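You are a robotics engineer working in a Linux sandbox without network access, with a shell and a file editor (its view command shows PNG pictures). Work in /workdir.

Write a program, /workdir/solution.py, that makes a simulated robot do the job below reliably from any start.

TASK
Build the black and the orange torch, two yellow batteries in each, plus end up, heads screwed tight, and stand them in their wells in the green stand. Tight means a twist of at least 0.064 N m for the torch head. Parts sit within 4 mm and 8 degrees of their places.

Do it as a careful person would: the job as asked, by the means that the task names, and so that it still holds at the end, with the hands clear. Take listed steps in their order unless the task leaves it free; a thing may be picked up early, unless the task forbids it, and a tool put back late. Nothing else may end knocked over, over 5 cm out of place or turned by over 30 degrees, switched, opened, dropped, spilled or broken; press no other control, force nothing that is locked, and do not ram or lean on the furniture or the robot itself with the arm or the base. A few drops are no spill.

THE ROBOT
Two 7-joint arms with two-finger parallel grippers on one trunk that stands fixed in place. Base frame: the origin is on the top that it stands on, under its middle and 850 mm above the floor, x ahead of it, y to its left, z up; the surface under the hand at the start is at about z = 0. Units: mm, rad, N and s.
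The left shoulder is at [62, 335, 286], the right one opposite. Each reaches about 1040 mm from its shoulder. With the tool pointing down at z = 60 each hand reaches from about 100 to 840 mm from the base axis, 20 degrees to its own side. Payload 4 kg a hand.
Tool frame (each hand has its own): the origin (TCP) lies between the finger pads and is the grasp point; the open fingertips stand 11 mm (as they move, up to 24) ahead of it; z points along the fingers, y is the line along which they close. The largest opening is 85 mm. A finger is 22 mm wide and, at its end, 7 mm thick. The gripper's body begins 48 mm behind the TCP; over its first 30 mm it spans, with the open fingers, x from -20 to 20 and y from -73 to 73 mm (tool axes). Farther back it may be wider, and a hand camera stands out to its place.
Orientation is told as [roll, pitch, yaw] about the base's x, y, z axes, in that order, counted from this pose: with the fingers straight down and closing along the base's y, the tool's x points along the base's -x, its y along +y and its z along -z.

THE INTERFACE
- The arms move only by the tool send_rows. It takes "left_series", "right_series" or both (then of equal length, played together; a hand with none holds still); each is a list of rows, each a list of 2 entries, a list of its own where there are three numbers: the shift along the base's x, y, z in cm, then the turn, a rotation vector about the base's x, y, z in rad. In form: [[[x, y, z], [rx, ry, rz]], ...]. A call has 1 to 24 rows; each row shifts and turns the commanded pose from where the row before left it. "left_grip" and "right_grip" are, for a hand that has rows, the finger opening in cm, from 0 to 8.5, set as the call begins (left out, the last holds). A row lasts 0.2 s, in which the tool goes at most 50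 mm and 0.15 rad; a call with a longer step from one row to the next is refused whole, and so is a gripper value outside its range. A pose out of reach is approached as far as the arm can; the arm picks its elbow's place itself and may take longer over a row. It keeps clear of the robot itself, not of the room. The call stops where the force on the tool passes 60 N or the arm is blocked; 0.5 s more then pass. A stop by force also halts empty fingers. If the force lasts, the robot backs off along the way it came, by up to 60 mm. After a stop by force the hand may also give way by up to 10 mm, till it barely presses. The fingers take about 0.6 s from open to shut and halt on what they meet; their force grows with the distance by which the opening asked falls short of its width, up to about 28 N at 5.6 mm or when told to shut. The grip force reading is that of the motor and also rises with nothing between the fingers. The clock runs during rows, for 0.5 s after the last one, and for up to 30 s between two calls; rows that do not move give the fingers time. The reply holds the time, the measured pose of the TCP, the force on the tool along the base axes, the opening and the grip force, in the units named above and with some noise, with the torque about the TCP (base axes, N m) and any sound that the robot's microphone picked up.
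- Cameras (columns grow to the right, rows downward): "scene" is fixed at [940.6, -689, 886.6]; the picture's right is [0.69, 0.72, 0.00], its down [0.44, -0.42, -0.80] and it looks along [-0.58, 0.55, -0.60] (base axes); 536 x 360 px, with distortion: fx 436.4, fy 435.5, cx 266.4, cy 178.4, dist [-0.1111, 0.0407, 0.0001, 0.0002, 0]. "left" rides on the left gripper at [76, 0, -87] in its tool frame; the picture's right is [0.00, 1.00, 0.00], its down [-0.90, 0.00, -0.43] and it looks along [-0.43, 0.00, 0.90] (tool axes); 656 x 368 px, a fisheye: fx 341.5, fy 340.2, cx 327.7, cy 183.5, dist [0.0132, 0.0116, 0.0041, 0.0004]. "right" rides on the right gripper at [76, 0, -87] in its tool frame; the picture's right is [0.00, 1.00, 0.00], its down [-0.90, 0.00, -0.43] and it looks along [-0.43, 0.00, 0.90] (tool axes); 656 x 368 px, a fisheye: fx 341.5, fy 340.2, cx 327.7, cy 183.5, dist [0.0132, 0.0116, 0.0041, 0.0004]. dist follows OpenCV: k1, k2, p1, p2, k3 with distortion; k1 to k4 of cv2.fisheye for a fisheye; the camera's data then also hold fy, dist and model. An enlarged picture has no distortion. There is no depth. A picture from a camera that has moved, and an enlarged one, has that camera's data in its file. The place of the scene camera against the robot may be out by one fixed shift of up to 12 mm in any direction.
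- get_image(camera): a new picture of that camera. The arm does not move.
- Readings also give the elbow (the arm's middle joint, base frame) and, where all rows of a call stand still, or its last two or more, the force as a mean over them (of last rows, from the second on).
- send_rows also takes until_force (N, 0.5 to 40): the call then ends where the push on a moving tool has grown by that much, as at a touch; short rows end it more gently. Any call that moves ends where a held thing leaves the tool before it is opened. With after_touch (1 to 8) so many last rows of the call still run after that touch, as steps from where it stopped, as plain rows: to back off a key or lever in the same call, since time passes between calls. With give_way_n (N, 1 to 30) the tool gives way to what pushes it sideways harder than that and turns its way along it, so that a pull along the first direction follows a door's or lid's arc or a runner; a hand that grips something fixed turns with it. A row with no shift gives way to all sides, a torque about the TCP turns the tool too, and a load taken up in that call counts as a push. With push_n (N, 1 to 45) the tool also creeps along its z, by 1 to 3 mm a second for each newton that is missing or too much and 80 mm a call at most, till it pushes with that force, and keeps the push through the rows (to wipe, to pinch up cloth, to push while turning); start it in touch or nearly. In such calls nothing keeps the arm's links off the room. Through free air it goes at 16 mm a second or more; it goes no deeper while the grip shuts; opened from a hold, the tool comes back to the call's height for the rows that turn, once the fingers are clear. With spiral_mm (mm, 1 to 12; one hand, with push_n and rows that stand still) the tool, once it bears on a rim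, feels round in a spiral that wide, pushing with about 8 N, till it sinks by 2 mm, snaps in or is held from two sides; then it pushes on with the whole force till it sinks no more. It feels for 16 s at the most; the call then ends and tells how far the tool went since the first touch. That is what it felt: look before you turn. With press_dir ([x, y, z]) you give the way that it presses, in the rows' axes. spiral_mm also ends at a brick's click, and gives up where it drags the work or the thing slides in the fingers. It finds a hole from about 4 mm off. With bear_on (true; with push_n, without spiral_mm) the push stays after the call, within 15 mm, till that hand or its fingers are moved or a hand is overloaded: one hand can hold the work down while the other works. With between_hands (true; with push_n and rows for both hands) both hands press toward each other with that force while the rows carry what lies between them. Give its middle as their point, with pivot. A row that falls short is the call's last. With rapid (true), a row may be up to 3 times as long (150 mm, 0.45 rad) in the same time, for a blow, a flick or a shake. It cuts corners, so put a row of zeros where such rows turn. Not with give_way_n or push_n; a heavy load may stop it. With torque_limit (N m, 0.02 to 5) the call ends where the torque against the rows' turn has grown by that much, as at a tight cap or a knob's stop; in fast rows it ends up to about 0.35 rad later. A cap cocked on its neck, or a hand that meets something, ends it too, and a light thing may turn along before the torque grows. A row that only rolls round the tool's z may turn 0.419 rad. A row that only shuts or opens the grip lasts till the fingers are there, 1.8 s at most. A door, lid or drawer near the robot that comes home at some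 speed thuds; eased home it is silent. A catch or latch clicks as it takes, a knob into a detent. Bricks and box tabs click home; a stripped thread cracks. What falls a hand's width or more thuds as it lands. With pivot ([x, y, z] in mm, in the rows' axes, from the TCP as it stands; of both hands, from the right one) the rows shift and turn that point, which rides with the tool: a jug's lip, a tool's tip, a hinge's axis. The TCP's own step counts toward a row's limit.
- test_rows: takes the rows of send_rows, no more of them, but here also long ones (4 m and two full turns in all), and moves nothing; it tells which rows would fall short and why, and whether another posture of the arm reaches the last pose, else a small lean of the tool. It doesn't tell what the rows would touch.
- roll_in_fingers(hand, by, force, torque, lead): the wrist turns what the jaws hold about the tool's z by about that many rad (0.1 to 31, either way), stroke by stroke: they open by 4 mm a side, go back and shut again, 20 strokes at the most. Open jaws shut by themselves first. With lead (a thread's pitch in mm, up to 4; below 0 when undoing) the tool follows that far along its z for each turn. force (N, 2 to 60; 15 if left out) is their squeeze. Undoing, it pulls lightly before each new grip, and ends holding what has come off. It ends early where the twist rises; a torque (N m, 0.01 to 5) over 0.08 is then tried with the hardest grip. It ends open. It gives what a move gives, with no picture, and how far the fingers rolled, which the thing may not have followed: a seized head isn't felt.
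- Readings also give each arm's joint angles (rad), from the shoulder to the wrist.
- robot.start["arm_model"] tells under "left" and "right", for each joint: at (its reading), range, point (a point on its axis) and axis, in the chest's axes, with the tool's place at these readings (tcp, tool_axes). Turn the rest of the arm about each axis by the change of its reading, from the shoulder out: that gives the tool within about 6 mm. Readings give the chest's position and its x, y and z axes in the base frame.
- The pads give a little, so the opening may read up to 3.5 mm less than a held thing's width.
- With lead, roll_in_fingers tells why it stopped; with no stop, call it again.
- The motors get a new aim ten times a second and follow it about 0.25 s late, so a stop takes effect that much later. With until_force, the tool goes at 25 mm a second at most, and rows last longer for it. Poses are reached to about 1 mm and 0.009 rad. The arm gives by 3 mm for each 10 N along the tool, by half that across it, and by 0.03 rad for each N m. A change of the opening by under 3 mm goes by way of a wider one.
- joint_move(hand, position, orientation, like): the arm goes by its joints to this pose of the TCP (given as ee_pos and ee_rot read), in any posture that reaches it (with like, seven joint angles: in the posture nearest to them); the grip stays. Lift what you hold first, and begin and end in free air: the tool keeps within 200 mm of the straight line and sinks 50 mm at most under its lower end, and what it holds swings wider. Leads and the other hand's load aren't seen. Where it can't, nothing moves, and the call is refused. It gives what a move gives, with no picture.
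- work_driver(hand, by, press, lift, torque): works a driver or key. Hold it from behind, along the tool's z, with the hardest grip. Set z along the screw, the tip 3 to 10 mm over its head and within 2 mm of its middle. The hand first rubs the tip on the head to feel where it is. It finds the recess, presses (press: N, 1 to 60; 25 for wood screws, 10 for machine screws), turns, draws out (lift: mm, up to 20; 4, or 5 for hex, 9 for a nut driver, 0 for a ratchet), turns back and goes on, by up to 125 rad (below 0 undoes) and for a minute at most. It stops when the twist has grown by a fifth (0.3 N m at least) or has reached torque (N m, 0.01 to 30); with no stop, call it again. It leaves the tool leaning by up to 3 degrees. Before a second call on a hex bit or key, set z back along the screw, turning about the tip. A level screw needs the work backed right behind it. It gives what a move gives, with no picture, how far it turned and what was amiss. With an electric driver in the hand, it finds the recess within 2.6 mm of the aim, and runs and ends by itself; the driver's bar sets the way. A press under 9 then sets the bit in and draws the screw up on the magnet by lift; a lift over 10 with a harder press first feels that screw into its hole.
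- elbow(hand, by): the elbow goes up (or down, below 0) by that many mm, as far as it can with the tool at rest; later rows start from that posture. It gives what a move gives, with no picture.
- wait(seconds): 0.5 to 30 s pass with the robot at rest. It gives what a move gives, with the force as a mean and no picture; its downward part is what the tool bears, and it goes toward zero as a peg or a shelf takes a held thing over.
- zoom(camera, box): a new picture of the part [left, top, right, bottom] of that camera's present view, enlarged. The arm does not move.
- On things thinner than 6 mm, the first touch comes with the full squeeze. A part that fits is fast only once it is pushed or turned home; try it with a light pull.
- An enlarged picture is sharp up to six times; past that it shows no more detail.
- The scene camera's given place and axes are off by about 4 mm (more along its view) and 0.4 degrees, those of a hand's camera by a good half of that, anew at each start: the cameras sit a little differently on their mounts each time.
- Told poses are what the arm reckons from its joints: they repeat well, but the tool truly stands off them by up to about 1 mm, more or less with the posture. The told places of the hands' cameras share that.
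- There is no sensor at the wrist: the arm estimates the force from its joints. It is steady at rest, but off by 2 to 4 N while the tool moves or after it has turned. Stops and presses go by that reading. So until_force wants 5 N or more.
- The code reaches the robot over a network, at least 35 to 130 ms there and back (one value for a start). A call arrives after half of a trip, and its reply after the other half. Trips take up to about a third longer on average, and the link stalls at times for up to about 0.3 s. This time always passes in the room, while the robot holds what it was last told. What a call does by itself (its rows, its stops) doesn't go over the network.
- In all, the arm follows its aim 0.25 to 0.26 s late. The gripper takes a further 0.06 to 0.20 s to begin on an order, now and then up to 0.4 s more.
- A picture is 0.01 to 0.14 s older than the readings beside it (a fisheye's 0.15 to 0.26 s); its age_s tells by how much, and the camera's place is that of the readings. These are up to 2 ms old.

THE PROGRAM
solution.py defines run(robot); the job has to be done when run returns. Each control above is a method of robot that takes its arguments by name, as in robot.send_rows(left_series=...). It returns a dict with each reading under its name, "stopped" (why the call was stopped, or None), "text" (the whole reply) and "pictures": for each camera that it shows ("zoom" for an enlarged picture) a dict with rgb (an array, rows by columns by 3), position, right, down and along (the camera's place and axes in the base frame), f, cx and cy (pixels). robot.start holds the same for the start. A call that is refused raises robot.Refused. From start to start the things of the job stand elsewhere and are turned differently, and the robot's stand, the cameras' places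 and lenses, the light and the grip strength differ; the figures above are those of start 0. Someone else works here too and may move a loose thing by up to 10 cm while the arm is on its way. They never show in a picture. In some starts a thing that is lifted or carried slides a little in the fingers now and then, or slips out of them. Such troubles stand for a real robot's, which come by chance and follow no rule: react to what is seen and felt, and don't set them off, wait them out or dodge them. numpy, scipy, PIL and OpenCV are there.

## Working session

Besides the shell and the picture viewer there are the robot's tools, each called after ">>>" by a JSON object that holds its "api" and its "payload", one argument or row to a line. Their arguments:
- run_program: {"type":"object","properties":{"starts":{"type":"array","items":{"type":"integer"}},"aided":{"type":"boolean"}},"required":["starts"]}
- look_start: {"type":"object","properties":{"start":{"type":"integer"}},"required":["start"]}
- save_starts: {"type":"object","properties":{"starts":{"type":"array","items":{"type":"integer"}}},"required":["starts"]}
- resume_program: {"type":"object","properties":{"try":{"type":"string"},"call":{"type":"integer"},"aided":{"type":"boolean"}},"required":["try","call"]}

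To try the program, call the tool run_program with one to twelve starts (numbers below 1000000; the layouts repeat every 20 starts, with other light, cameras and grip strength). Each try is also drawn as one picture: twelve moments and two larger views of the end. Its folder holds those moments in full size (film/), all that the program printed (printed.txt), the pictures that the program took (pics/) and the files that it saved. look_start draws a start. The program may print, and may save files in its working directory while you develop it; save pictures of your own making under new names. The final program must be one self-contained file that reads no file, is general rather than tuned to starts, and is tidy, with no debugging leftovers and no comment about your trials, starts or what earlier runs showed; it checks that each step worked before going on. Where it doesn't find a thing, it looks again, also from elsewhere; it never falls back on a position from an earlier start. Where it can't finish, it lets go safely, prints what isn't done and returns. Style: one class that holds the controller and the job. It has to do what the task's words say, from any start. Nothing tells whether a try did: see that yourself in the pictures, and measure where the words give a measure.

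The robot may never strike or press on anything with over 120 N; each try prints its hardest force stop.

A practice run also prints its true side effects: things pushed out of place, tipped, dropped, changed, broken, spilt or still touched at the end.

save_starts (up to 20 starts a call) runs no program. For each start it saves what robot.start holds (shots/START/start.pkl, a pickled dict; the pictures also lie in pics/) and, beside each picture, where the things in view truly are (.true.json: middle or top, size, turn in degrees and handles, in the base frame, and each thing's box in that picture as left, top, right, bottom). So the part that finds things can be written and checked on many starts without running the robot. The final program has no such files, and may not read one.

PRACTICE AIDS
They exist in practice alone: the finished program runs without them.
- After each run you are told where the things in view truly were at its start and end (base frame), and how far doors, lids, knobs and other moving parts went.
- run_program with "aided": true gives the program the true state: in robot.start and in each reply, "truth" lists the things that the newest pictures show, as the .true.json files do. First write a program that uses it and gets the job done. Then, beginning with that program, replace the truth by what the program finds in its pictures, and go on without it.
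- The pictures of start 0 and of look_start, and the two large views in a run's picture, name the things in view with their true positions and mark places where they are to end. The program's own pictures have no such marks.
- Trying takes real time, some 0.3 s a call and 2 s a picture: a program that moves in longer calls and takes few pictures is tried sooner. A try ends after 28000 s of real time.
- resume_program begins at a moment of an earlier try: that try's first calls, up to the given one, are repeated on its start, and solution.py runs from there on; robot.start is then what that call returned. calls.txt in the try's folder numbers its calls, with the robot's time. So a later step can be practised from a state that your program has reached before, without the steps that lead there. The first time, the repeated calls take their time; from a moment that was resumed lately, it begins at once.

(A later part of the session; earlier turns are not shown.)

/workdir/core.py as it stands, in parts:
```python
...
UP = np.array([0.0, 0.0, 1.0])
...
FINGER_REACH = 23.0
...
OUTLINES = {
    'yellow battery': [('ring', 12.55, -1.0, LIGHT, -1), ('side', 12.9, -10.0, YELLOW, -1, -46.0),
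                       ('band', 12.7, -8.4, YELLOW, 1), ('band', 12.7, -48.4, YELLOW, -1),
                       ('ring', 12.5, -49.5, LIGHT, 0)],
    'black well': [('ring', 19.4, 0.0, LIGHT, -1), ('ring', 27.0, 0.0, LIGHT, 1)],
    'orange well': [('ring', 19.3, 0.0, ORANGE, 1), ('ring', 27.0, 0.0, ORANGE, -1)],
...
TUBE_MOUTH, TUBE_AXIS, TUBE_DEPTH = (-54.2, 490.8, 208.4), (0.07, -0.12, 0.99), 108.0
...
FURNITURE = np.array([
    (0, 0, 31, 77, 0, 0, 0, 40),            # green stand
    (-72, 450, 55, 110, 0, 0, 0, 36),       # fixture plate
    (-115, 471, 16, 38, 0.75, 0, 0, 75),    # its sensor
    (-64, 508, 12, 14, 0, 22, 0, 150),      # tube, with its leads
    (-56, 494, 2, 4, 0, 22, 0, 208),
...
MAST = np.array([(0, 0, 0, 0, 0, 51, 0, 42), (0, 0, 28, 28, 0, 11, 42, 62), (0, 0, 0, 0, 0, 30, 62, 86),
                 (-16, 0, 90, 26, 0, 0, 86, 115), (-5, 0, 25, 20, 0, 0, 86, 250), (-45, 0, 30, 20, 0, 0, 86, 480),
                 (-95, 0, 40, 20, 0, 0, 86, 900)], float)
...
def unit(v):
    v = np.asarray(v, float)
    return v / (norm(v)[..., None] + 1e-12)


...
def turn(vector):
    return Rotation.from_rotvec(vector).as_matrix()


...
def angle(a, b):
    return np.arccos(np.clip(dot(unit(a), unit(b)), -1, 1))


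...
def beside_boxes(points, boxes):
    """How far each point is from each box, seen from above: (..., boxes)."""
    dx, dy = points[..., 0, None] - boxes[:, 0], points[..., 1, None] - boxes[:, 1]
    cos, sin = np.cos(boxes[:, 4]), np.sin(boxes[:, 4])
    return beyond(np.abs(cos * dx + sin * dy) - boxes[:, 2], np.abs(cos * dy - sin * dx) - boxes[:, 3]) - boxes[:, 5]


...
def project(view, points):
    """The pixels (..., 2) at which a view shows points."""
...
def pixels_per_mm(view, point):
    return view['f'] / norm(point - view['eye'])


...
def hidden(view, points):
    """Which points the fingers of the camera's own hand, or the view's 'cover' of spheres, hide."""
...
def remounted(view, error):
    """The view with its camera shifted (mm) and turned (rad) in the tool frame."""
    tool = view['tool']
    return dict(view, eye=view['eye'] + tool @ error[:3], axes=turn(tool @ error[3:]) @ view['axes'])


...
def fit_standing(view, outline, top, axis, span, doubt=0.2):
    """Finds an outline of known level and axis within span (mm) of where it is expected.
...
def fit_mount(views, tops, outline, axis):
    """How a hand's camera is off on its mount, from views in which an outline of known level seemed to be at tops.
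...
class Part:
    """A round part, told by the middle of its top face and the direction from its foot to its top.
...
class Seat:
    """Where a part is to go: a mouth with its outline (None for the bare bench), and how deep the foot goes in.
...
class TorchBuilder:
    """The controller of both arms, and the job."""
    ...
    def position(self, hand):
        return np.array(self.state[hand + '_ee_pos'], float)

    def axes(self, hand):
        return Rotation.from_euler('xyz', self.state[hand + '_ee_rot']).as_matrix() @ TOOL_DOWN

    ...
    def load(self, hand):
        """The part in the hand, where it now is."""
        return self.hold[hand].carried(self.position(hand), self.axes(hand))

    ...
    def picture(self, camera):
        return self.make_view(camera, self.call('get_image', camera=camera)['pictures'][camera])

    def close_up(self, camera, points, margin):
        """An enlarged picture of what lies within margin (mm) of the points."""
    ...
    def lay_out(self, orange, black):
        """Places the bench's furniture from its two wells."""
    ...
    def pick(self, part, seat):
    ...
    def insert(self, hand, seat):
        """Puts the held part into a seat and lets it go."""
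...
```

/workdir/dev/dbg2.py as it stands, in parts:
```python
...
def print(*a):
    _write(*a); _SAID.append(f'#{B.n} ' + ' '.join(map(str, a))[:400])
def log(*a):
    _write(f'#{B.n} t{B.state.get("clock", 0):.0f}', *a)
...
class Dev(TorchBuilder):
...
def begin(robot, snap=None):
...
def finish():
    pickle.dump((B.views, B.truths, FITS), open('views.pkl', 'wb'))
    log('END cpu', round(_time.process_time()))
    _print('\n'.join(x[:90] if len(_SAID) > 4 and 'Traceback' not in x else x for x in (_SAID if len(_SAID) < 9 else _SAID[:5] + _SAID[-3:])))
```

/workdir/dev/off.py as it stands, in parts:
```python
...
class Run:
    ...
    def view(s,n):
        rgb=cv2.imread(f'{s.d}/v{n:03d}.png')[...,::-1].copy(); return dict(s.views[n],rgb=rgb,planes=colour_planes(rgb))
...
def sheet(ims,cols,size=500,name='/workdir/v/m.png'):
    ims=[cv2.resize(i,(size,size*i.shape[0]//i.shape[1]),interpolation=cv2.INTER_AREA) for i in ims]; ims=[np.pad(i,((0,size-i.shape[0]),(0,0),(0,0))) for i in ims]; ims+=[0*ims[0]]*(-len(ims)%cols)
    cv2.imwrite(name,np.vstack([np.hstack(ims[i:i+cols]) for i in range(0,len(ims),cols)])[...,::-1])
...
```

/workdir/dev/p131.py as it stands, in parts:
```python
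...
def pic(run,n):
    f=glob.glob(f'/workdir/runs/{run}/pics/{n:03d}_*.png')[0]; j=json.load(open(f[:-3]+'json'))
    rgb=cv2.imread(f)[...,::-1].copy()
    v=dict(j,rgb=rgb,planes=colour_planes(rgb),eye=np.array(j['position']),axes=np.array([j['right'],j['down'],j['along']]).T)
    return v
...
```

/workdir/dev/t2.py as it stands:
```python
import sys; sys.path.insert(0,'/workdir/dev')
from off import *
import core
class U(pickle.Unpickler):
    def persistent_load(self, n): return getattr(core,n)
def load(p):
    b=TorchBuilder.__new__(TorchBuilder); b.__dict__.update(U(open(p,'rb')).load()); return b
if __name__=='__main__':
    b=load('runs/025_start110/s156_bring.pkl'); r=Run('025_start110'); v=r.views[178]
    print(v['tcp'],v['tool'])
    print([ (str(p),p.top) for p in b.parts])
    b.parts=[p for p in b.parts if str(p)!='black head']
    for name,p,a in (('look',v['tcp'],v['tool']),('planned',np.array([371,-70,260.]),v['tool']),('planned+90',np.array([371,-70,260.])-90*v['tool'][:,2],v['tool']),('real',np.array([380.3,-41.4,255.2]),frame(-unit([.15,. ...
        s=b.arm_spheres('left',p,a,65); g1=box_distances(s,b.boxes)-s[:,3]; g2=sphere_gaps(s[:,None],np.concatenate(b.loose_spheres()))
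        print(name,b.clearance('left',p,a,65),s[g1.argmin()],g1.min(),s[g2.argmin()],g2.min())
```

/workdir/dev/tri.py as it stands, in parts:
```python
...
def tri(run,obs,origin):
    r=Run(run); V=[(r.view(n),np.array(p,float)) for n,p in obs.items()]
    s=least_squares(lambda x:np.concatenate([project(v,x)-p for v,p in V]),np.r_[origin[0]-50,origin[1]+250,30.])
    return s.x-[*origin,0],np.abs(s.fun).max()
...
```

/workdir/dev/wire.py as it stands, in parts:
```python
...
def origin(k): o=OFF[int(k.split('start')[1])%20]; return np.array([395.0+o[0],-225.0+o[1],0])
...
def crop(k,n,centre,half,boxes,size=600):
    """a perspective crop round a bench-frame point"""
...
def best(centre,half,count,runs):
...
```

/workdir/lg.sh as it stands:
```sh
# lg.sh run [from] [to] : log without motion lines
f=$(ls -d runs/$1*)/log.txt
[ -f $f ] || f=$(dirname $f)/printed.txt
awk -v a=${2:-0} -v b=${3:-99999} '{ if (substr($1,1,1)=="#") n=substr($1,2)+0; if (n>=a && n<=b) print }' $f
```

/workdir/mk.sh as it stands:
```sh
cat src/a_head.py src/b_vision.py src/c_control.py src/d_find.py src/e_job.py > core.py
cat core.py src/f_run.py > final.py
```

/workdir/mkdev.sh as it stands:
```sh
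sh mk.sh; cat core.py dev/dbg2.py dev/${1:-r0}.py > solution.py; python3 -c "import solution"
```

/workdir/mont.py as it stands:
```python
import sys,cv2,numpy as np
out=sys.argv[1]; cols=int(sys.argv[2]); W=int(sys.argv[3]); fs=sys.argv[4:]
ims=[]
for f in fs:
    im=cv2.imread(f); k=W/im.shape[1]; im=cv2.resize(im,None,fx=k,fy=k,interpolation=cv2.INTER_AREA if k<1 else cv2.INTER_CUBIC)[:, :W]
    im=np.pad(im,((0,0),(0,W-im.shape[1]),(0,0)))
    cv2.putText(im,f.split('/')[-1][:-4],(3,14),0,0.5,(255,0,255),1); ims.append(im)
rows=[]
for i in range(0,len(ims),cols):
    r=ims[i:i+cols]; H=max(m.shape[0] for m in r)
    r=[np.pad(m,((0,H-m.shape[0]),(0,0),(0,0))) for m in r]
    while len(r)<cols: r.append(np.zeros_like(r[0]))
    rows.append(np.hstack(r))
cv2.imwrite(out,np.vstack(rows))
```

```bash
cd /workdir && cat > dev/s169.py <<'E'
import sys; sys.path.insert(0,'/workdir'); sys.path.insert(0,'/workdir/dev')
from p131 import *
from t2 import load
import core, os
RUN='039_start169'
class R: start=pickle.load(open('/workdir/shots/169/start.pkl','rb'))
def build():
    b=TorchBuilder(R)
    b.lay_out(np.array([395.3,-167.5,40.]),np.array([395.3,-83.5,40.]))
    raw=dict(b.camera)
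    def seen(n,hand,opening=85.):
        v=pic(RUN,n); m=b.camera[hand]
        ax=Rotation.from_matrix(v['axes']).as_matrix(); tool=ax@raw[hand]['axes'].T; tcp=v['eye']-tool@raw[hand]['eye']
        return dict(v,tool=tool,tcp=tcp,opening=opening,eye=tcp+tool@m['eye'],axes=tool@m['axes'])
    for hand,name,top,axis,ns in (('right','orange well',b.wells['orange'].top,UP,[37,40,45,50,52]),('left','black rim',b.tube.top+14*b.tube.axis,b.tube.axis,[60,65,68,72,74])):
        views,tops=[],[]
        for n in ns:
            v=seen(n,hand); f=fit_standing(v,OUTLINES[name],top,axis,16,doubt=5)
            if f.share>.4: views.append(v); tops.append(f.top)
        f=fit_mount(views,tops,OUTLINES[name],axis)
        if __name__=='__main__': print(hand,len(views),f.share,f.top,f.mount)
        b.camera[hand]=remounted(dict(b.camera[hand],tool=np.eye(3)),f.mount)
    b.tube.top,b.tube.axis=f.top-14*f.axis,f.axis
    b.parts=[Part('yellow','battery',near=f.top.copy()),Part('yellow','battery',np.array([267,-40,50.])),Part('orange','barrel',f.top,f.axis,sunk=TUBE_DEPTH),Part('orange','head',np.array([146,-41,30.])),Part('black','torch',np.array([396,-83,148.]),sunk=34.)]
    b.parked={'right'}
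    return b,seen
if __name__=='__main__':
    b,seen=build()
    class P(pickle.Pickler):
        def persistent_id(self,o): return o.__name__ if o is Part or o is Seat or o is Grasp else None
    d={k:v for k,v in b.__dict__.items() if k!='robot'}; d['state']={k:v for k,v in d['state'].items() if k!='pictures'}
    d['camera']={c:{k:x for k,x in v.items() if k!='planes'} for c,v in d['camera'].items()}
    P(open('/workdir/dev/s169.pkl','wb')).dump(d)
    for n in (354,357,362,372,385,393,401,404,413,415,422,430): v=seen(n,'left'); print(n,v['tcp'],v['tool'][:,2],v['tool'][:,1])
E
python3 dev/s169.py
cat > dev/r5.py <<'E'

def run(robot):
    b = begin(robot, '/workdir/dev/s169.pkl')
    try:
        old = b.boxes[len(MAST)]; boxes = FURNITURE + [0, 0, 0, 0, old[4], 0, 0, 0]
        boxes[:, :2] = old[:2] + boxes[:, :2] @ turn(old[4] * UP)[:2, :2].T
        b.boxes = np.vstack([MAST, boxes])
        robot.start['arm_model'] = pickle.load(open('/workdir/shots/169/start.pkl', 'rb'))['arm_model']
        battery, barrel = b.parts[0], b.parts[2]
        rim = Seat('orange rim', barrel.top, barrel.axis, battery.length - FINGER_REACH - 3, False)
        inner = Dev.line
        def line(self, hand, position, axes=None, step=30.0, **o):
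            r = inner(self, hand, position, axes, step, **o)
            if r:
                log('STOPPED short by', self.position(hand) - position, 'moment', self.state[hand + '_moment'], 'axes', self.axes(hand).T.round(2).tolist())
                self.picture(hand); self.close_up('scene', self.position(hand), 90)
            return r
        Dev.line = line
        for k in range(5):
            try:
                b.pick(battery, rim); break
            except Trouble as t:
                print(t)
        print('ok')
    except Exception:
        print(traceback.format_exc())
    finish()
E
sh mkdev.sh r5
```

```text
right 5 0.7470319634703196 [ 396.32 -166.98   39.95] [-2.05 -0.34 -3.12  0.    0.   -0.  ]
left 5 0.9619047619047619 [341.28 364.53 222.45] [ 0.16 -1.6   0.84 -0.   -0.01 -0.  ]
354 [274.16 353.32 308.11] [-0.02  0.12 -0.99] [ 0.   -0.99 -0.12]
357 [274.25 353.4  308.3 ] [-0.02  0.12 -0.99] [ 0.   -0.99 -0.12]
362 [205.04 462.57  94.39] [ 0.18 -0.5  -0.85] [-0.05  0.85 -0.52]
372 [234.81 412.19 101.77] [ 0.04  0.26 -0.97] [0.17 0.95 0.26]
385 [204.7  460.93  95.71] [ 0.17 -0.5  -0.85] [-0.05  0.86 -0.51]
393 [235.72 412.44 104.1 ] [ 0.03  0.25 -0.97] [0.17 0.95 0.25]
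401 [206.34 461.9   96.69] [ 0.17 -0.5  -0.85] [-0.05  0.85 -0.52]
404 [233.51 414.99 104.82] [-0.05 -0.25 -0.97] [ 0.17  0.95 -0.25]
413 [206.07 462.2   96.9 ] [ 0.17 -0.5  -0.85] [-0.04  0.86 -0.51]
415 [234.52 415.99 104.92] [-0.06 -0.26 -0.96] [ 0.16  0.95 -0.27]
422 [204.7  461.93  97.19] [ 0.17 -0.5  -0.85] [-0.04  0.85 -0.52]
430 [233.85 412.7  104.56] [ 0.02  0.26 -0.97] [0.17 0.95 0.26]
```

>>> {"api": "resume_program", "payload": {
  "try": "039_start169",
  "call": 313,
  "aided": true
}}

```text
start 169: the program ran to its end; ended at 660 s after 121 calls; force stops 0; side effects: none; picture: runs/041_start169/film.png
truly, at the start (base frame, mm): torch barrel middle [338.0, 371.0, 162.0], turned -81.0 degrees; long life battery middle [67.0, 159.0, 25.0], turned -150.0 degrees; long life battery middle [267.0, -40.0, 25.0], turned -173.0 degrees; torch barrel middle [-40.0, 97.0, 61.0], turned 127.0 degrees; long life battery middle [265.0, 47.0, 25.0], turned 135.0 degrees; long life battery middle [213.0, 207.0, 25.0], turned 134.0 degrees; torch head middle [323.0, 277.0, 51.0], turned -90.0 degrees; torch head middle [146.0, -41.0, 15.0], turned -52.0 degrees; black torch switch middle [320.0, 365.0, 181.0], slid to -0.0 (shut 0.0, open 7.0); optical fibre middle [350.0, 148.0, 60.0]; torch head middle [500.0, -208.0, 135.0], turned -82.0 degrees; optical fibre middle [372.0, 374.0, 97.0]; optical fibre middle [308.0, 409.0, 106.0]; blue torch switch middle [481.0, -210.0, 87.0], slid to 0.0 (shut 0.0, open 7.0); alkaline battery middle [297.0, -146.0, 29.0], turned -40.0 degrees; torch bulb middle [565.0, 57.0, 40.0], turned 160.0 degrees
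truly, at the end (base frame, mm): torch barrel middle [396.0, -83.0, 67.0], turned -136.0 degrees; long life battery middle [247.0, 412.0, 13.0], turned 80.0 degrees; long life battery middle [267.0, -40.0, 25.0], turned -173.0 degrees; torch head middle [396.0, -83.0, 133.0], turned -12.0 degrees; torch head middle [146.0, -41.0, 15.0], turned -52.0 degrees; optical fibre middle [308.0, 409.0, 106.0]; sprung fixture plate middle [324.0, 345.0, 57.0], slid to -0.0 (shut 0.0, open 4.0); limit switch roller lever middle [293.0, 216.0, 26.0], turned to -0.0 degrees (shut 0.0, open 9.0); banana plug middle [448.0, 259.0, 6.0], turned -62.0 degrees; optical fibre middle [350.0, 148.0, 60.0]; acrylic post middle [95.0, 666.0, 39.0], turned -90.0 degrees; post holder middle [95.0, 690.0, 10.0], turned -90.0 degrees; acrylic post middle [95.0, 714.0, 39.0], turned -90.0 degrees; receiver head middle [8.0, 666.0, 10.0], turned 20.0 degrees; white wire middle [482.0, 669.0, 2.0]; sender head middle [4.0, 727.0, 10.0], turned -110.0 degrees
truly, parts that move: black torch switch slides from 0 (shut) to 7 (open) mm: -0 at the start, -0 to -0 on the way, -0 at the end; blue torch switch slides from 0 (shut) to 7 (open) mm: 0 at the start, 0 to 0 on the way, 0 at the end; sprung fixture plate slides from 0 (shut) to 4 (open) mm: -0 at the start, -0 to 4 on the way, -0 at the end; limit switch roller lever turns from 0 (shut) to 9 (open) degrees: -0 at the start, -0 to 7.3 on the way, -0 at the end; red torch switch slides from 0 (shut) to 7 (open) mm: 0 at the start, 0 to 0 on the way, 0 at the end; green torch switch slides from 0 (shut) to 7 (open) mm: 0 at the start, 0 to 0 on the way, 0 at the end; tester contact slider slides from 0 (shut) to 30 (open) mm: 30 at the start,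 30 to 30 on the way, 30 at the end; battery test button slides from 0 (shut) to 3 (open) mm: -0 at the start, -0 to -0 on the way, -0 at the end
#28 the right hand met something beside the yellow battery
#54 the right hand met something beside the yellow battery
#75 the left hand met something beside the yellow battery
#96 the right hand met something beside the yellow battery
#121 the right hand met something beside the yellow battery
#121 ok
```

```bash
cd /workdir; sh lg.sh 041 0 125 | grep -v "fit yellow" | grep -E "STOP|examine|=|plan_grasp|met|>>" | cut -c1-330 | head -90
```

```text
#2 t483    = True
#2 t483  examine_end <yellow battery [223.78 415.64  12.84] [-0.99  0.16  0.  ]>
#6 t496   examine left <yellow battery [223.78 415.64  12.84] [-0.99  0.16  0.  ]>
#7 t496  plan_grasp <yellow battery [221.75 417.76  13.6 ] [-0.99  0.17  0.01]> <seat orange rim [341.28 364.53 222.45]>
#7 t496   = <grasp right [233.57 415.69  32.52] z[ 0.04  0.26 -0.97] x[-0.99  0.17  0.01] o46.0 False>
#15 t516  examine right <yellow battery [221.75 417.76  13.6 ] [-0.99  0.17  0.01]>
#16 t516  plan_grasp <yellow battery [223.37 416.12  13.9 ] [-0.99  0.16  0.02]> <seat orange rim [341.28 364.53 222.45]>
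#16 t516   = <grasp right [235.21 414.2   32.41] z[ 0.02  0.26 -0.97] x[-0.99  0.16  0.02] o46.0 False>
#18 t519         >> ['heard: click']
#22 t523         send r n10 p[235.2, 416.3, 74.5] F[-0.9, -0.6, 5.9] w47.1 g0.3 e12 q[1.3, 1.1, -0.0, 0.7, -0.0, 1.0, 1.7] {'until_force': 7} STOP stopped in row 4 (right hand): the force on the tool changed by as much as was asked; the commanded pose now lies on the row's line, as far along as the tool got
#22 t523 STOPPED short by [-0.01  2.1  42.09] moment [-0.01, -0.06, -0.1] axes [[-0.99, 0.15, 0.02], [0.15, 0.95, 0.26], [0.02, 0.26, -0.96]]
#25 t525         send r n11 p[235.7, 418.3, 76.1] F[0.1, 1.7, 3.2] w46.7 g0.1 e12 q[1.3, 1.2, -0.1, 0.7, -0.0, 1.0, 1.7] {'until_force': 7} STOP stopped in row 4 (right hand): the force on the tool changed by as much as was asked; the commanded pose now lies on the row's line, as far along as the tool got
#25 t525         >> ['heard: click']
#25 t525 STOPPED short by [ 0.49  4.1  43.69] moment [-0.24, 0.13, 0.05] axes [[-0.99, 0.16, 0.02], [0.16, 0.95, 0.27], [0.02, 0.27, -0.96]]
the right hand met something beside the yellow battery
#28 t526  examine_end <yellow battery [223.37 416.12  13.9 ] [-0.99  0.16  0.02]>
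#34 t540   examine left <yellow battery [223.37 416.12  13.9 ] [-0.99  0.16  0.02]>
#35 t540  plan_grasp <yellow battery [221.05 417.61  14.5 ] [-0.98  0.17  0.01]> <seat orange rim [341.28 364.53 222.45]>
#35 t540   = <grasp right [232.87 415.55  33.12] z[ 0.03  0.26 -0.97] x[-0.98  0.17  0.01] o46.0 False>
#41 t557  examine right <yellow battery [221.05 417.61  14.5 ] [-0.98  0.17  0.01]>
#42 t557  plan_grasp <yellow battery [223.82 416.32  14.92] [-0.99  0.16  0.02]> <seat orange rim [341.28 364.53 222.45]>
#42 t557   = <grasp right [235.67 414.42  33.15] z[ 0.02  0.26 -0.97] x[-0.99  0.16  0.02] o46.0 False>
#44 t559         >> ['heard: click']
#48 t565         send r n9 p[235.4, 415.2, 73.5] F[-1.7, -3.7, 6.9] w48.6 g1.5 e15 q[1.3, 1.2, -0.1, 0.7, 0.0, 1.0, 1.6] {'until_force': 7} STOP stopped in row 3 (right hand): the force on the tool changed by as much as was asked; the commanded pose now lies on the row's line, as far along as the tool got
#48 t565 STOPPED short by [-0.27  0.78 40.35] moment [-0.26, -0.17, -0.18] axes [[-0.99, 0.16, 0.03], [0.16, 0.95, 0.26], [0.02, 0.26, -0.97]]
#51 t566         send r n11 p[235.6, 417.6, 76.3] F[0.6, -0.8, 5.6] w46.7 g0.1 e16 q[1.3, 1.1, -0.1, 0.7, 0.0, 1.0, 1.7] {'until_force': 7} STOP stopped in row 4 (right hand): the force on the tool changed by as much as was asked; the commanded pose now lies on the row's line, as far along as the tool got
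#51 t566         >> ['heard: click']
#51 t566 STOPPED short by [-0.07  3.18 43.15] moment [-0.04, 0.22, 0.05] axes [[-0.99, 0.15, 0.03], [0.16, 0.95, 0.27], [0.02, 0.28, -0.96]]
the right hand met something beside the yellow battery
#54 t568  examine_end <yellow battery [223.82 416.32  14.92] [-0.99  0.16  0.02]>
#60 t583   examine left <yellow battery [223.82 416.32  14.92] [-0.99  0.16  0.02]>
#61 t583  plan_grasp <yellow battery [220.33 418.52  14.98] [-0.98  0.17  0.02]> <seat orange rim [341.28 364.53 222.45]>
#61 t583   = <grasp left [232.14 416.43  33.5 ] z[-0.06 -0.25 -0.97] x[-0.98  0.17  0.02] o46.0 False>
#63 t588  examine left <yellow battery [220.33 418.52  14.98] [-0.98  0.17  0.02]>
#64 t588  plan_grasp <yellow battery [222.51 417.52  14.9 ] [-0.99  0.17  0.02]> <seat orange rim [341.28 364.53 222.45]>
#64 t588   = <grasp left [234.33 415.52  33.09] z[-0.07 -0.25 -0.97] x[-0.99  0.17  0.02] o46.0 False>
#69 t593         send l n9 p[234.2, 414.6, 65.8] F[-0.6, -1.1, 0.4] w46.0 g0.5 e7 q[-0.7, 0.4, -0.0, 2.5, -0.3, 0.5, -2.0] {'until_force': 7} STOP stopped in row 3 (left hand): the force on the tool changed by as much as was asked; the commanded pose now lies on the row's line, as far along as the tool got
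#69 t593 STOPPED short by [-0.13 -0.92 32.71] moment [0.09, -0.01, -0.04] axes [[-0.99, 0.16, 0.02], [0.15, 0.95, -0.26], [-0.06, -0.25, -0.97]]
#72 t594         send l n9 p[233.6, 413.8, 63.6] F[-2.1, -1.7, 1.1] w46.4 g0.4 e6 q[-0.7, 0.4, -0.0, 2.5, -0.3, 0.5, -2.0] {'until_force': 7} STOP stopped in row 3 (left hand): the force on the tool changed by as much as was asked; the commanded pose now lies on the row's line, as far along as the tool got
#72 t594 STOPPED short by [-0.73 -1.72 30.51] moment [0.13, -0.06, -0.09] axes [[-0.99, 0.17, 0.02], [0.15, 0.95, -0.27], [-0.07, -0.26, -0.96]]
the left hand met something beside the yellow battery
#75 t596  examine_end <yellow battery [222.51 417.52  14.9 ] [-0.99  0.17  0.02]>
#76 t597   examine left <yellow battery [222.51 417.52  14.9 ] [-0.99  0.17  0.02]>
#77 t597  plan_grasp <yellow battery [219.99 417.88  14.91] [-0.99  0.17  0.02]> <seat orange rim [341.28 364.53 222.45]>
#77 t597   = <grasp right [231.81 415.84  33.38] z[ 0.03  0.26 -0.97] x[-0.99  0.17  0.02] o46.0 False>
#83 t613  examine right <yellow battery [219.99 417.88  14.91] [-0.99  0.17  0.02]>
#84 t613  plan_grasp <yellow battery [224.05 415.95  15.25] [-0.99  0.16  0.03]> <seat orange rim [341.28 364.53 222.45]>
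#84 t613   = <grasp right [235.9  414.05  33.37] z[ 0.02  0.26 -0.97] x[-0.99  0.16  0.03] o46.0 False>
#86 t615         >> ['heard: click']
#90 t618         send r n9 p[234.8, 414.6, 73.2] F[0.1, -1.8, 5.2] w48.3 g1.1 e16 q[1.3, 1.2, -0.1, 0.7, 0.0, 1.0, 1.6] {'until_force': 7} STOP stopped in row 3 (right hand): the force on the tool changed by as much as was asked; the commanded pose now lies on the row's line, as far along as the tool got
#90 t618 STOPPED short by [-1.1   0.55 39.83] moment [-0.24, 0.15, -0.02] axes [[-0.99, 0.16, 0.03], [0.17, 0.95, 0.26], [0.01, 0.26, -0.97]]
#93 t620         send r n10 p[234.4, 415.4, 74.4] F[-1.1, 0.3, 4.4] w47.1 g1.0 e16 q[1.3, 1.2, -0.1, 0.7, 0.0, 1.0, 1.6] {'until_force': 7} STOP stopped in row 4 (right hand): the force on the tool changed by as much as was asked; the commanded pose now lies on the row's line, as far along as the tool got
#93 t620         >> ['heard: click']
#93 t620 STOPPED short by [-1.5   1.35 41.03] moment [-0.16, -0.12, -0.06] axes [[-0.99, 0.16, 0.03], [0.16, 0.95, 0.26], [0.01, 0.26, -0.97]]
the right hand met something beside the yellow battery
#96 t621  examine_end <yellow battery [224.05 415.95  15.25] [-0.99  0.16  0.03]>
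#101 t634   examine left <yellow battery [224.05 415.95  15.25] [-0.99  0.16  0.03]>
#102 t634  plan_grasp <yellow battery [219.55 418.49  15.21] [-0.98  0.18  0.02]> <seat orange rim [341.28 364.53 222.45]>
#102 t634   = <grasp right [231.36 416.37  33.72] z[ 0.03  0.26 -0.97] x[-0.98  0.18  0.02] o46.0 False>
#108 t651  examine right <yellow battery [219.55 418.49  15.21] [-0.98  0.18  0.02]>
#109 t651  plan_grasp <yellow battery [223.25 415.93  15.22] [-0.99  0.16  0.03]> <seat orange rim [341.28 364.53 222.45]>
#109 t651   = <grasp right [235.09 414.02  33.15] z[ 0.01  0.26 -0.97] x[-0.99  0.16  0.03] o46.0 False>
#111 t654         >> ['heard: click']
#115 t657         send r n9 p[234.7, 415.1, 73.4] F[-0.9, -1.9, 5.2] w47.1 g1.0 e17 q[1.3, 1.2, -0.1, 0.7, 0.0, 1.1, 1.6] {'until_force': 7} STOP stopped in row 3 (right hand): the force on the tool changed by as much as was asked; the commanded pose now lies on the row's line, as far along as the tool got
#115 t657 STOPPED short by [-0.39  1.08 40.25] moment [0.1, -0.12, -0.01] axes [[-0.99, 0.16, 0.04], [0.17, 0.95, 0.25], [0.01, 0.26, -0.97]]
#118 t659         send r n11 p[233.0, 415.8, 71.3] F[-1.5, 1.2, 2.8] w46.7 g0.2 e18 q[1.3, 1.2, -0.1, 0.7, 0.0, 1.0, 1.6] {'until_force': 7} STOP stopped in row 4 (right hand): the force on the tool changed by as much as was asked; the commanded pose now lies on the row's line, as far along as the tool got
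#118 t659         >> ['heard: click']
#118 t659 STOPPED short by [-2.09  1.78 38.15] moment [0.06, 0.14, 0.06] axes [[-0.99, 0.16, 0.03], [0.16, 0.95, 0.26], [0.01, 0.26, -0.97]]
the right hand met something beside the yellow battery
```

```bash
cd /workdir && ls runs/041_start169/v*.png | tr '\n' ' ' && cat > dev/u141.py <<'E'
import sys; sys.path.insert(0,'/workdir/dev')
from wire import *
O=np.array([395.3,-125.5,0])
r=Run('041_start169')
centre=np.array([-140,505,40.])
near=FURNITURE[beside_boxes(centre,FURNITURE)<60]
ims=[]
for n in sorted(r.views):
    v=r.views[n]
    if v.get('model')=='fisheye' and n: print(n,v['eye'].round(),end=' | ')
for n in (23,70):
    ims.append(crop('041_start169',n,centre,60,near)[0])
B=best(centre,50,4,[d.split('/')[-1] for d in glob.glob('/workdir/runs/0*') if glob.glob(d+'/views.pkl') and '017'<d.split('/')[-1]<'040'])
print([(k,n,round(s,1)) for s,k,n,_ in B])
ims+=[crop(k,n,centre,60,near)[0] for _,k,n,_ in B]
sheet(ims,3,560)
E
python3 dev/u141.py
```

```text
runs/041_start169/v001.png runs/041_start169/v002.png runs/041_start169/v007.png runs/041_start169/v016.png runs/041_start169/v023.png runs/041_start169/v024.png runs/041_start169/v026.png runs/041_start169/v027.png runs/041_start169/v035.png runs/041_start169/v042.png runs/041_start169/v049.png runs/041_start169/v050.png runs/041_start169/v052.png runs/041_start169/v053.png runs/041_start169/v061.png runs/041_start169/v064.png runs/041_start169/v070.png runs/041_start169/v071.png runs/041_start169/v073.png runs/041_start169/v074.png runs/041_start169/v077.png runs/041_start169/v084.png runs/041_start169/v091.png runs/041_start169/v092.png runs/041_start169/v094.png runs/041_start169/v095.png runs/041_start169/v102.png runs/041_start169/v109.png runs/041_start169/v116.png runs/041_start169/v117.png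 runs/041_start169/v119.png runs/041_start169/v120.png 1 [355. 342. 390.] | 23 [161. 403. 162.] | 26 [162. 405. 164.] | 49 [162. 403. 162.] | 52 [162. 404. 164.] | 70 [163. 448. 149.] | 73 [163. 448. 147.] | 91 [162. 403. 162.] | 94 [161. 403. 163.] | 116 [162. 403. 162.] | 119 [160. 404. 160.] | [('018_start70', 116, np.float64(5.3)), ('017_start53', 58, np.float64(5.0)), ('020_start57', 302, np.float64(4.6)), ('018_start62', 105, np.float64(4.5))]
```

View /workdir/v/m.png

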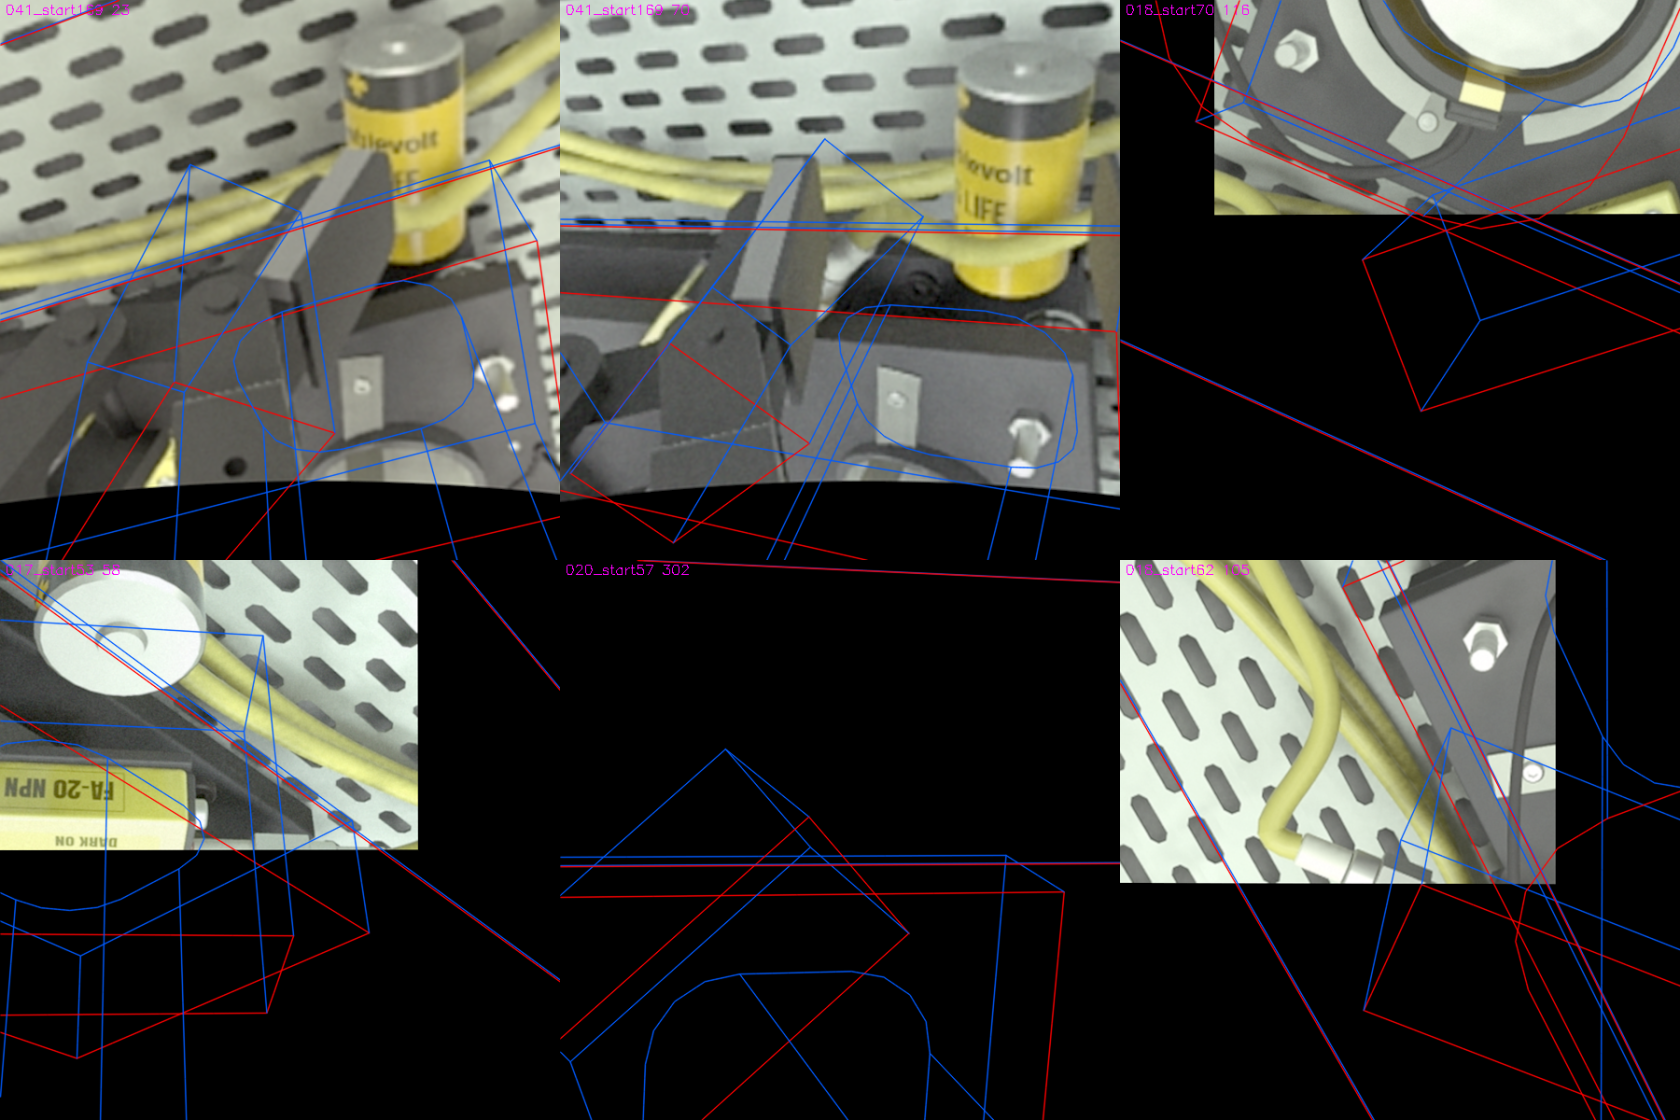

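```bash
cd /workdir && sh lg.sh 041 16 22 | grep -v "fit yellow" | cut -c1-200; cat dev/tri.py | head -40; python3 mont.py v/m.png 3 560 runs/041_start169/v002.png runs/041_start169/v007.png runs/041_start169/v016.png runs/041_start169/v064.png runs/018_start62/v105.png runs/041_start169/v001.png
```

```text
#16 t516   key None
#16 t516  plan_grasp <yellow battery [223.37 416.12  13.9 ] [-0.99  0.16  0.02]> <seat orange rim [341.28 364.53 222.45]>
#16 t516   = <grasp right [235.21 414.2   32.41] z[ 0.02  0.26 -0.97] x[-0.99  0.16  0.02] o46.0 False>
#17 t518         send r n2 p[235.9, 415.7, 74.6] F[2.5, 0.9, 6.5] w46.7 g0.2 e10 q  
#18 t519         send r n2 p[235.1, 412.4, 69.0] F[2.0, -5.7, 12.6] w49.8 g3.9 e12 q  
#18 t519         >> ['heard: click']
#19 t520         send r n1 p[235.2, 412.6, 68.5] F[0.8, -8.9, 15.2] w50.9 g6.0 e11 q  
#20 t521         send r n1 p[235.4, 413.1, 68.7] F[1.1, -11.7, 15.1] w51.3 g7.2 e11 q  
#21 t522         send r n1 p[235.6, 413.9, 69.1] F[0.5, -12.4, 15.3] w50.9 g7.5 e11 q  
#22 t523         send r n10 p[235.2, 416.3, 74.5] F[-0.9, -0.6, 5.9] w47.1 g0.3 e12 q[1.3, 1.1, -0.0, 0.7, -0.0, 1.0, 1.7] {'until_force': 7} STOP stopped in row 4 (right hand): the force on the tool 
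#22 t523 STOPPED short by [-0.01  2.1  42.09] moment [-0.01, -0.06, -0.1] axes [[-0.99, 0.15, 0.02], [0.15, 0.95, 0.26], [0.02, 0.26, -0.96]]
import sys; sys.path.insert(0,'dev')
from off import *
def gridded(run,n,scale=1.3,gamma=.6):
    v=Run(run).view(n); im=np.clip(255*(v['rgb']/255.)**gamma,0,255).astype(np.uint8)
    im=cv2.resize(im,None,fx=scale,fy=scale,interpolation=cv2.INTER_CUBIC)
    for x in range(0,v['rgb'].shape[1],50):
        for y in range(0,v['rgb'].shape[0],50):
            cv2.drawMarker(im,(int(x*scale),int(y*scale)),(255,0,0),cv2.MARKER_CROSS,7)
            if x%100==0 and y%100==0: cv2.putText(im,f'{x},{y}',(int(x*scale)+3,int(y*scale)+12),0,.4,(255,0,0),1)
    return im
def tri(run,obs,origin):
    r=Run(run); V=[(r.view(n),np.array(p,float)) for n,p in obs.items()]
    s=least_squares(lambda x:np.concatenate([project(v,x)-p for v,p in V]),np.r_[origin[0]-50,origin[1]+250,30.])
    return s.x-[*origin,0],np.abs(s.fun).max()
if __name__=='__main__':
    ims=[gridded(sys.argv[1],int(n)) for n in sys.argv[2:]]; H=max(i.shape[0] for i in ims)
    cv2.imwrite('v/m.png',np.hstack([np.pad(i,((0,H-i.shape[0]),(0,0),(0,0))) for i in ims])[...,::-1]); print([i.shape for i in ims])
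```

View /workdir/v/m.png

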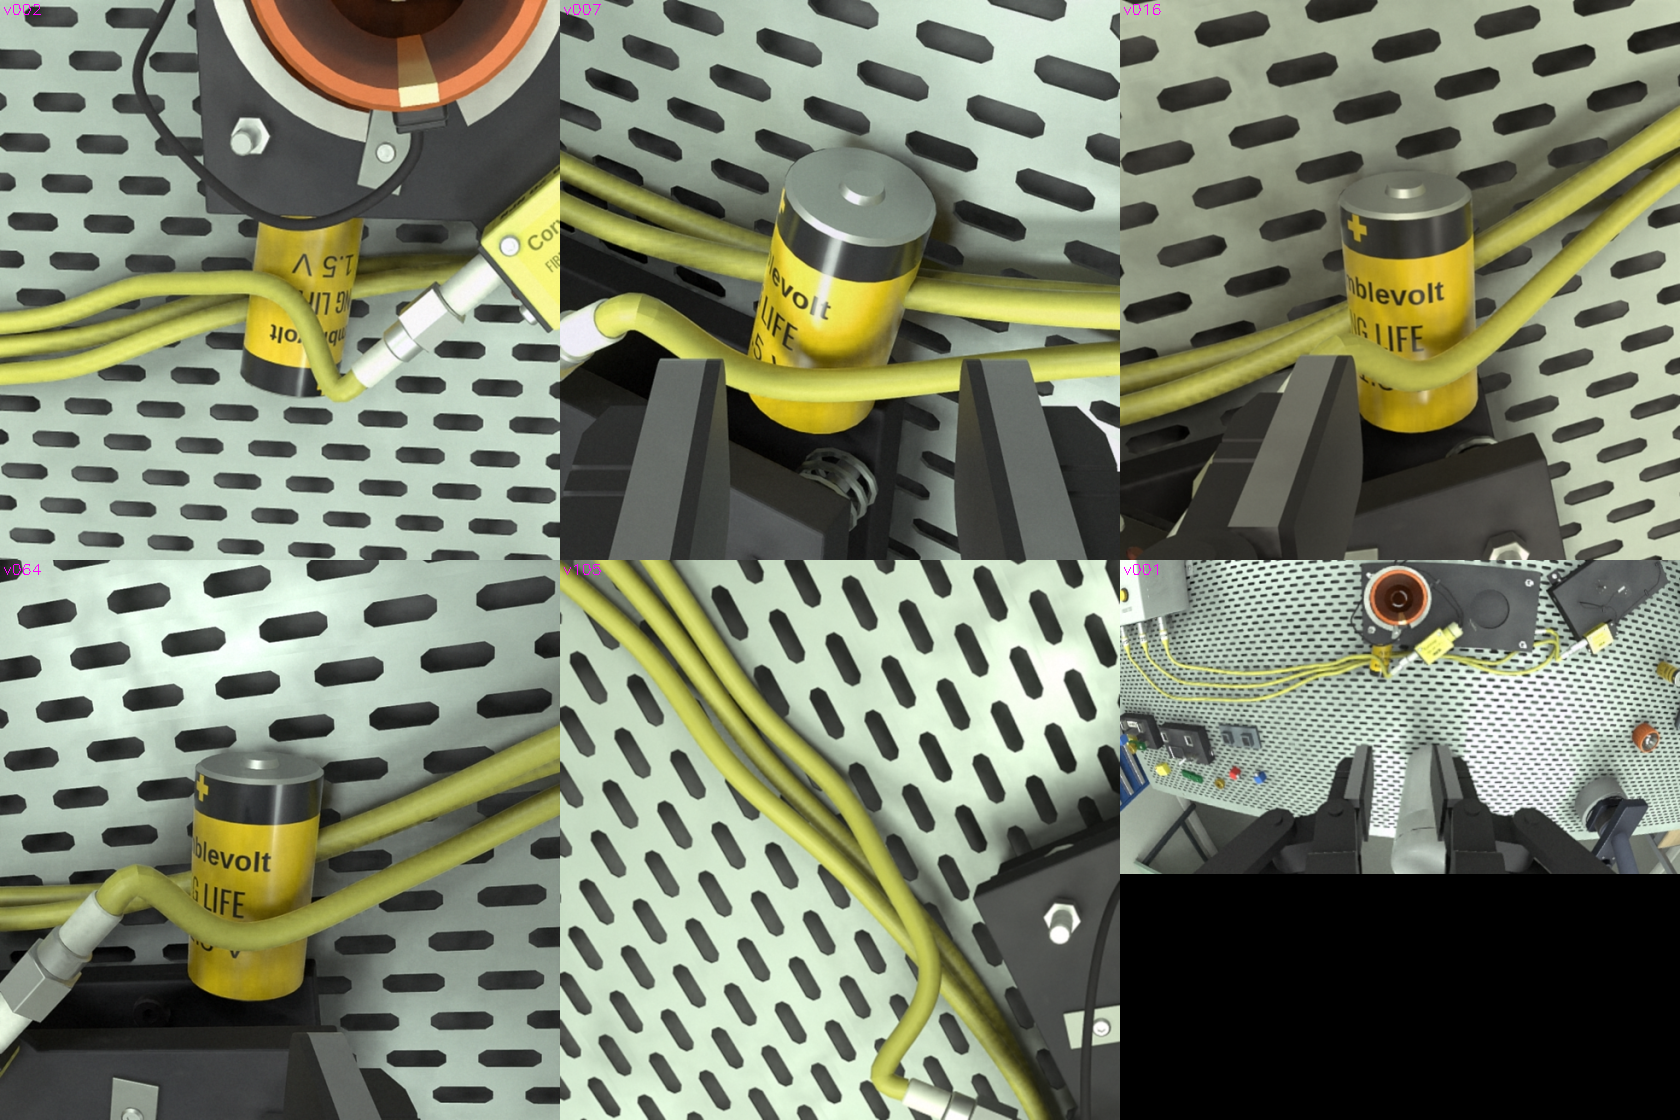

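```bash
cd /workdir && cat > dev/u142.py <<'E'
import sys; sys.path.insert(0,'/workdir/dev')
from tri import *
r=Run('041_start169'); O=(395.3,-125.5)
k={n:r.view(n)['rgb'].shape[1]/560 for n in (2,7,16,64)}; print(k)
def T(**o): 
    obs={int(n[1:]):np.array(p)*k[int(n[1:])] for n,p in o.items()}; return tri('041_start169',obs,O)
print('end',T(v2=(362,378),v7=(37,323),v64=(102,337)))
print('bend',T(v2=(338,392),v7=(72,308),v64=(135,322)))
print('nut',T(v2=(405,337),v64=(68,383)))
v=r.view(2)
for z in (45,50,55,60):
    for nm,p in (('body',(492,262)),('corner',(480,240)),('corner2',(555,330))):
        x=(np.array(p)*k[2]-[v['cx'],v['cy']])/v['f']; d=v['axes']@np.r_[x,1]; print(z,nm,v['eye']+d*(z-v['eye'][2])/d[2]-[*O,0],end=' | ')
    print()
print(pixels_per_mm(v,np.array([240,390,50.]))/k[2])
E
python3 dev/u142.py; sed -n 1,200p dev/drops.py | head -70; cat mockall.sh
```

```text
{2: 1.1714285714285715, 7: 1.1714285714285715, 16: 1.1714285714285715, 64: 1.1714285714285715}
end (array([-158.14,  516.56,   49.79]), np.float64(6.817390614829492))
bend (array([-161.53,  522.44,   47.97]), np.float64(5.5694255554272445))
nut (array([-148.32,  506.64,   44.67]), np.float64(0.6930715934305454))
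45 body [-129.82  486.43   45.  ] | 45 corner [-124.85  489.31   45.  ] | 45 corner2 [-145.31  471.29   45.  ] | 
50 body [-128.53  486.15   50.  ] | 50 corner [-123.63  489.     50.  ] | 50 corner2 [-143.79  471.23   50.  ] | 
55 body [-127.23  485.88   55.  ] | 55 corner [-122.41  488.68   55.  ] | 55 corner2 [-142.27  471.18   55.  ] | 
60 body [-125.93  485.6    60.  ] | 60 corner [-121.18  488.36   60.  ] | 60 corner2 [-140.75  471.12   60.  ] | 
4.185657867575064
import sys,re; sys.path.insert(0,'dev')
from off import *
from wire import origin
for d in sorted(glob.glob('/workdir/runs/0*')):
    k=d.split('/')[-1]
    try: L=open(d+'/log.txt').read().split('\n'); r=Run(k)
    except Exception: continue
    for i,l in enumerate(L):
        if 'slipped' in l:
            n=int(re.findall(r'^#(\d+)',L[i-1])[0]) if L[i-1].startswith('#') else 0
            pos=re.findall(r'p\[[^\]]*\]',L[i-1] if 'left' in l and 0 else ' '.join(L[i-4:i]))
            out=None
            for m in sorted(r.truths):
                if m>n and out is None:
                    for t in r.truths[m]:
                        if isinstance(t,dict) and t.get('tilt',0)>10 and t['tilt']<170 and any(w in t['name'] for w in l.split()[2:3]+['barrel']*('torch' in l)):
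                            out=(m,t['name'],(np.array(t['centre'])-origin(k)).round(),t['tilt'])
            print(k,n,l,pos[-3:-2],out)
export OMP_NUM_THREADS=1 OPENBLAS_NUM_THREADS=1; (python3 dev/mock.py 0 1 2 3 4 5 6 7 8 9 > /tmp/m1.txt 2>&1 & python3 dev/mock.py 10 11 12 13 14 15 16 17 18 19 > /tmp/m2.txt 2>&1; wait); cat /tmp/m1.txt /tmp/m2.txt | grep -v "^Both" | uniq -c | cut -c1-220
```

```bash
cd /workdir && cat > dev/u143.py <<'E'
import sys; sys.path.insert(0,'/workdir/dev')
from wire import *
F=FURNITURE.copy()
def fish(centre,half,count):
    C=[]
    for d in glob.glob('/workdir/runs/0*'):
        k=d.split('/')[-1]
        if not glob.glob(d+'/views.pkl') or k<'017': continue
        r=Run(k); P=origin(k)+centre
        for n,v in r.views.items():
            if not n or 'tcp' not in v: continue
            if n<55 and k<'041': continue
            size=(656,368) if v.get('model')=='fisheye' else (656,656)
            Q=P+half*.6*np.array([[1,0,0],[-1,0,0],[0,1,0],[0,-1,0],[0,0,0]])
            if ((Q-v['eye'])@v['axes'][:,2]).min()<30: continue
            px=project(v,Q)
            if px.min()<0 or (px>size).any() or hidden(v,Q).any(): continue
            C.append((pixels_per_mm(v,P),k,n,unit(v['eye']-P)))
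    C.sort(key=lambda c:-c[0]); out=[]
    for c in C:
        if all(angle(c[3],o[3])>.3 for o in out): out.append(c)
    return out[:count]
if __name__=='__main__':
    centre=np.array(eval(sys.argv[1]),float); half=float(sys.argv[2])
    B=fish(centre,half,6); print([(k,n,round(s,1)) for s,k,n,_ in B])
    near=F[beside_boxes(centre,F)<half]; near=near[near[:,7]>2]
    sheet([crop(k,n,centre,half,near)[0] for _,k,n,_ in B],3,520)
E
python3 dev/u143.py "(-100,275,25)" 75
```

```text
[('020_start57', 265, np.float64(4.7)), ('020_start57', 146, np.float64(4.5)), ('023_start103', 205, np.float64(3.8)), ('037_start162', 134, np.float64(3.1)), ('017_start52', 219, np.float64(2.7)), ('029_start131', 95, np.float64(2.2))]
```

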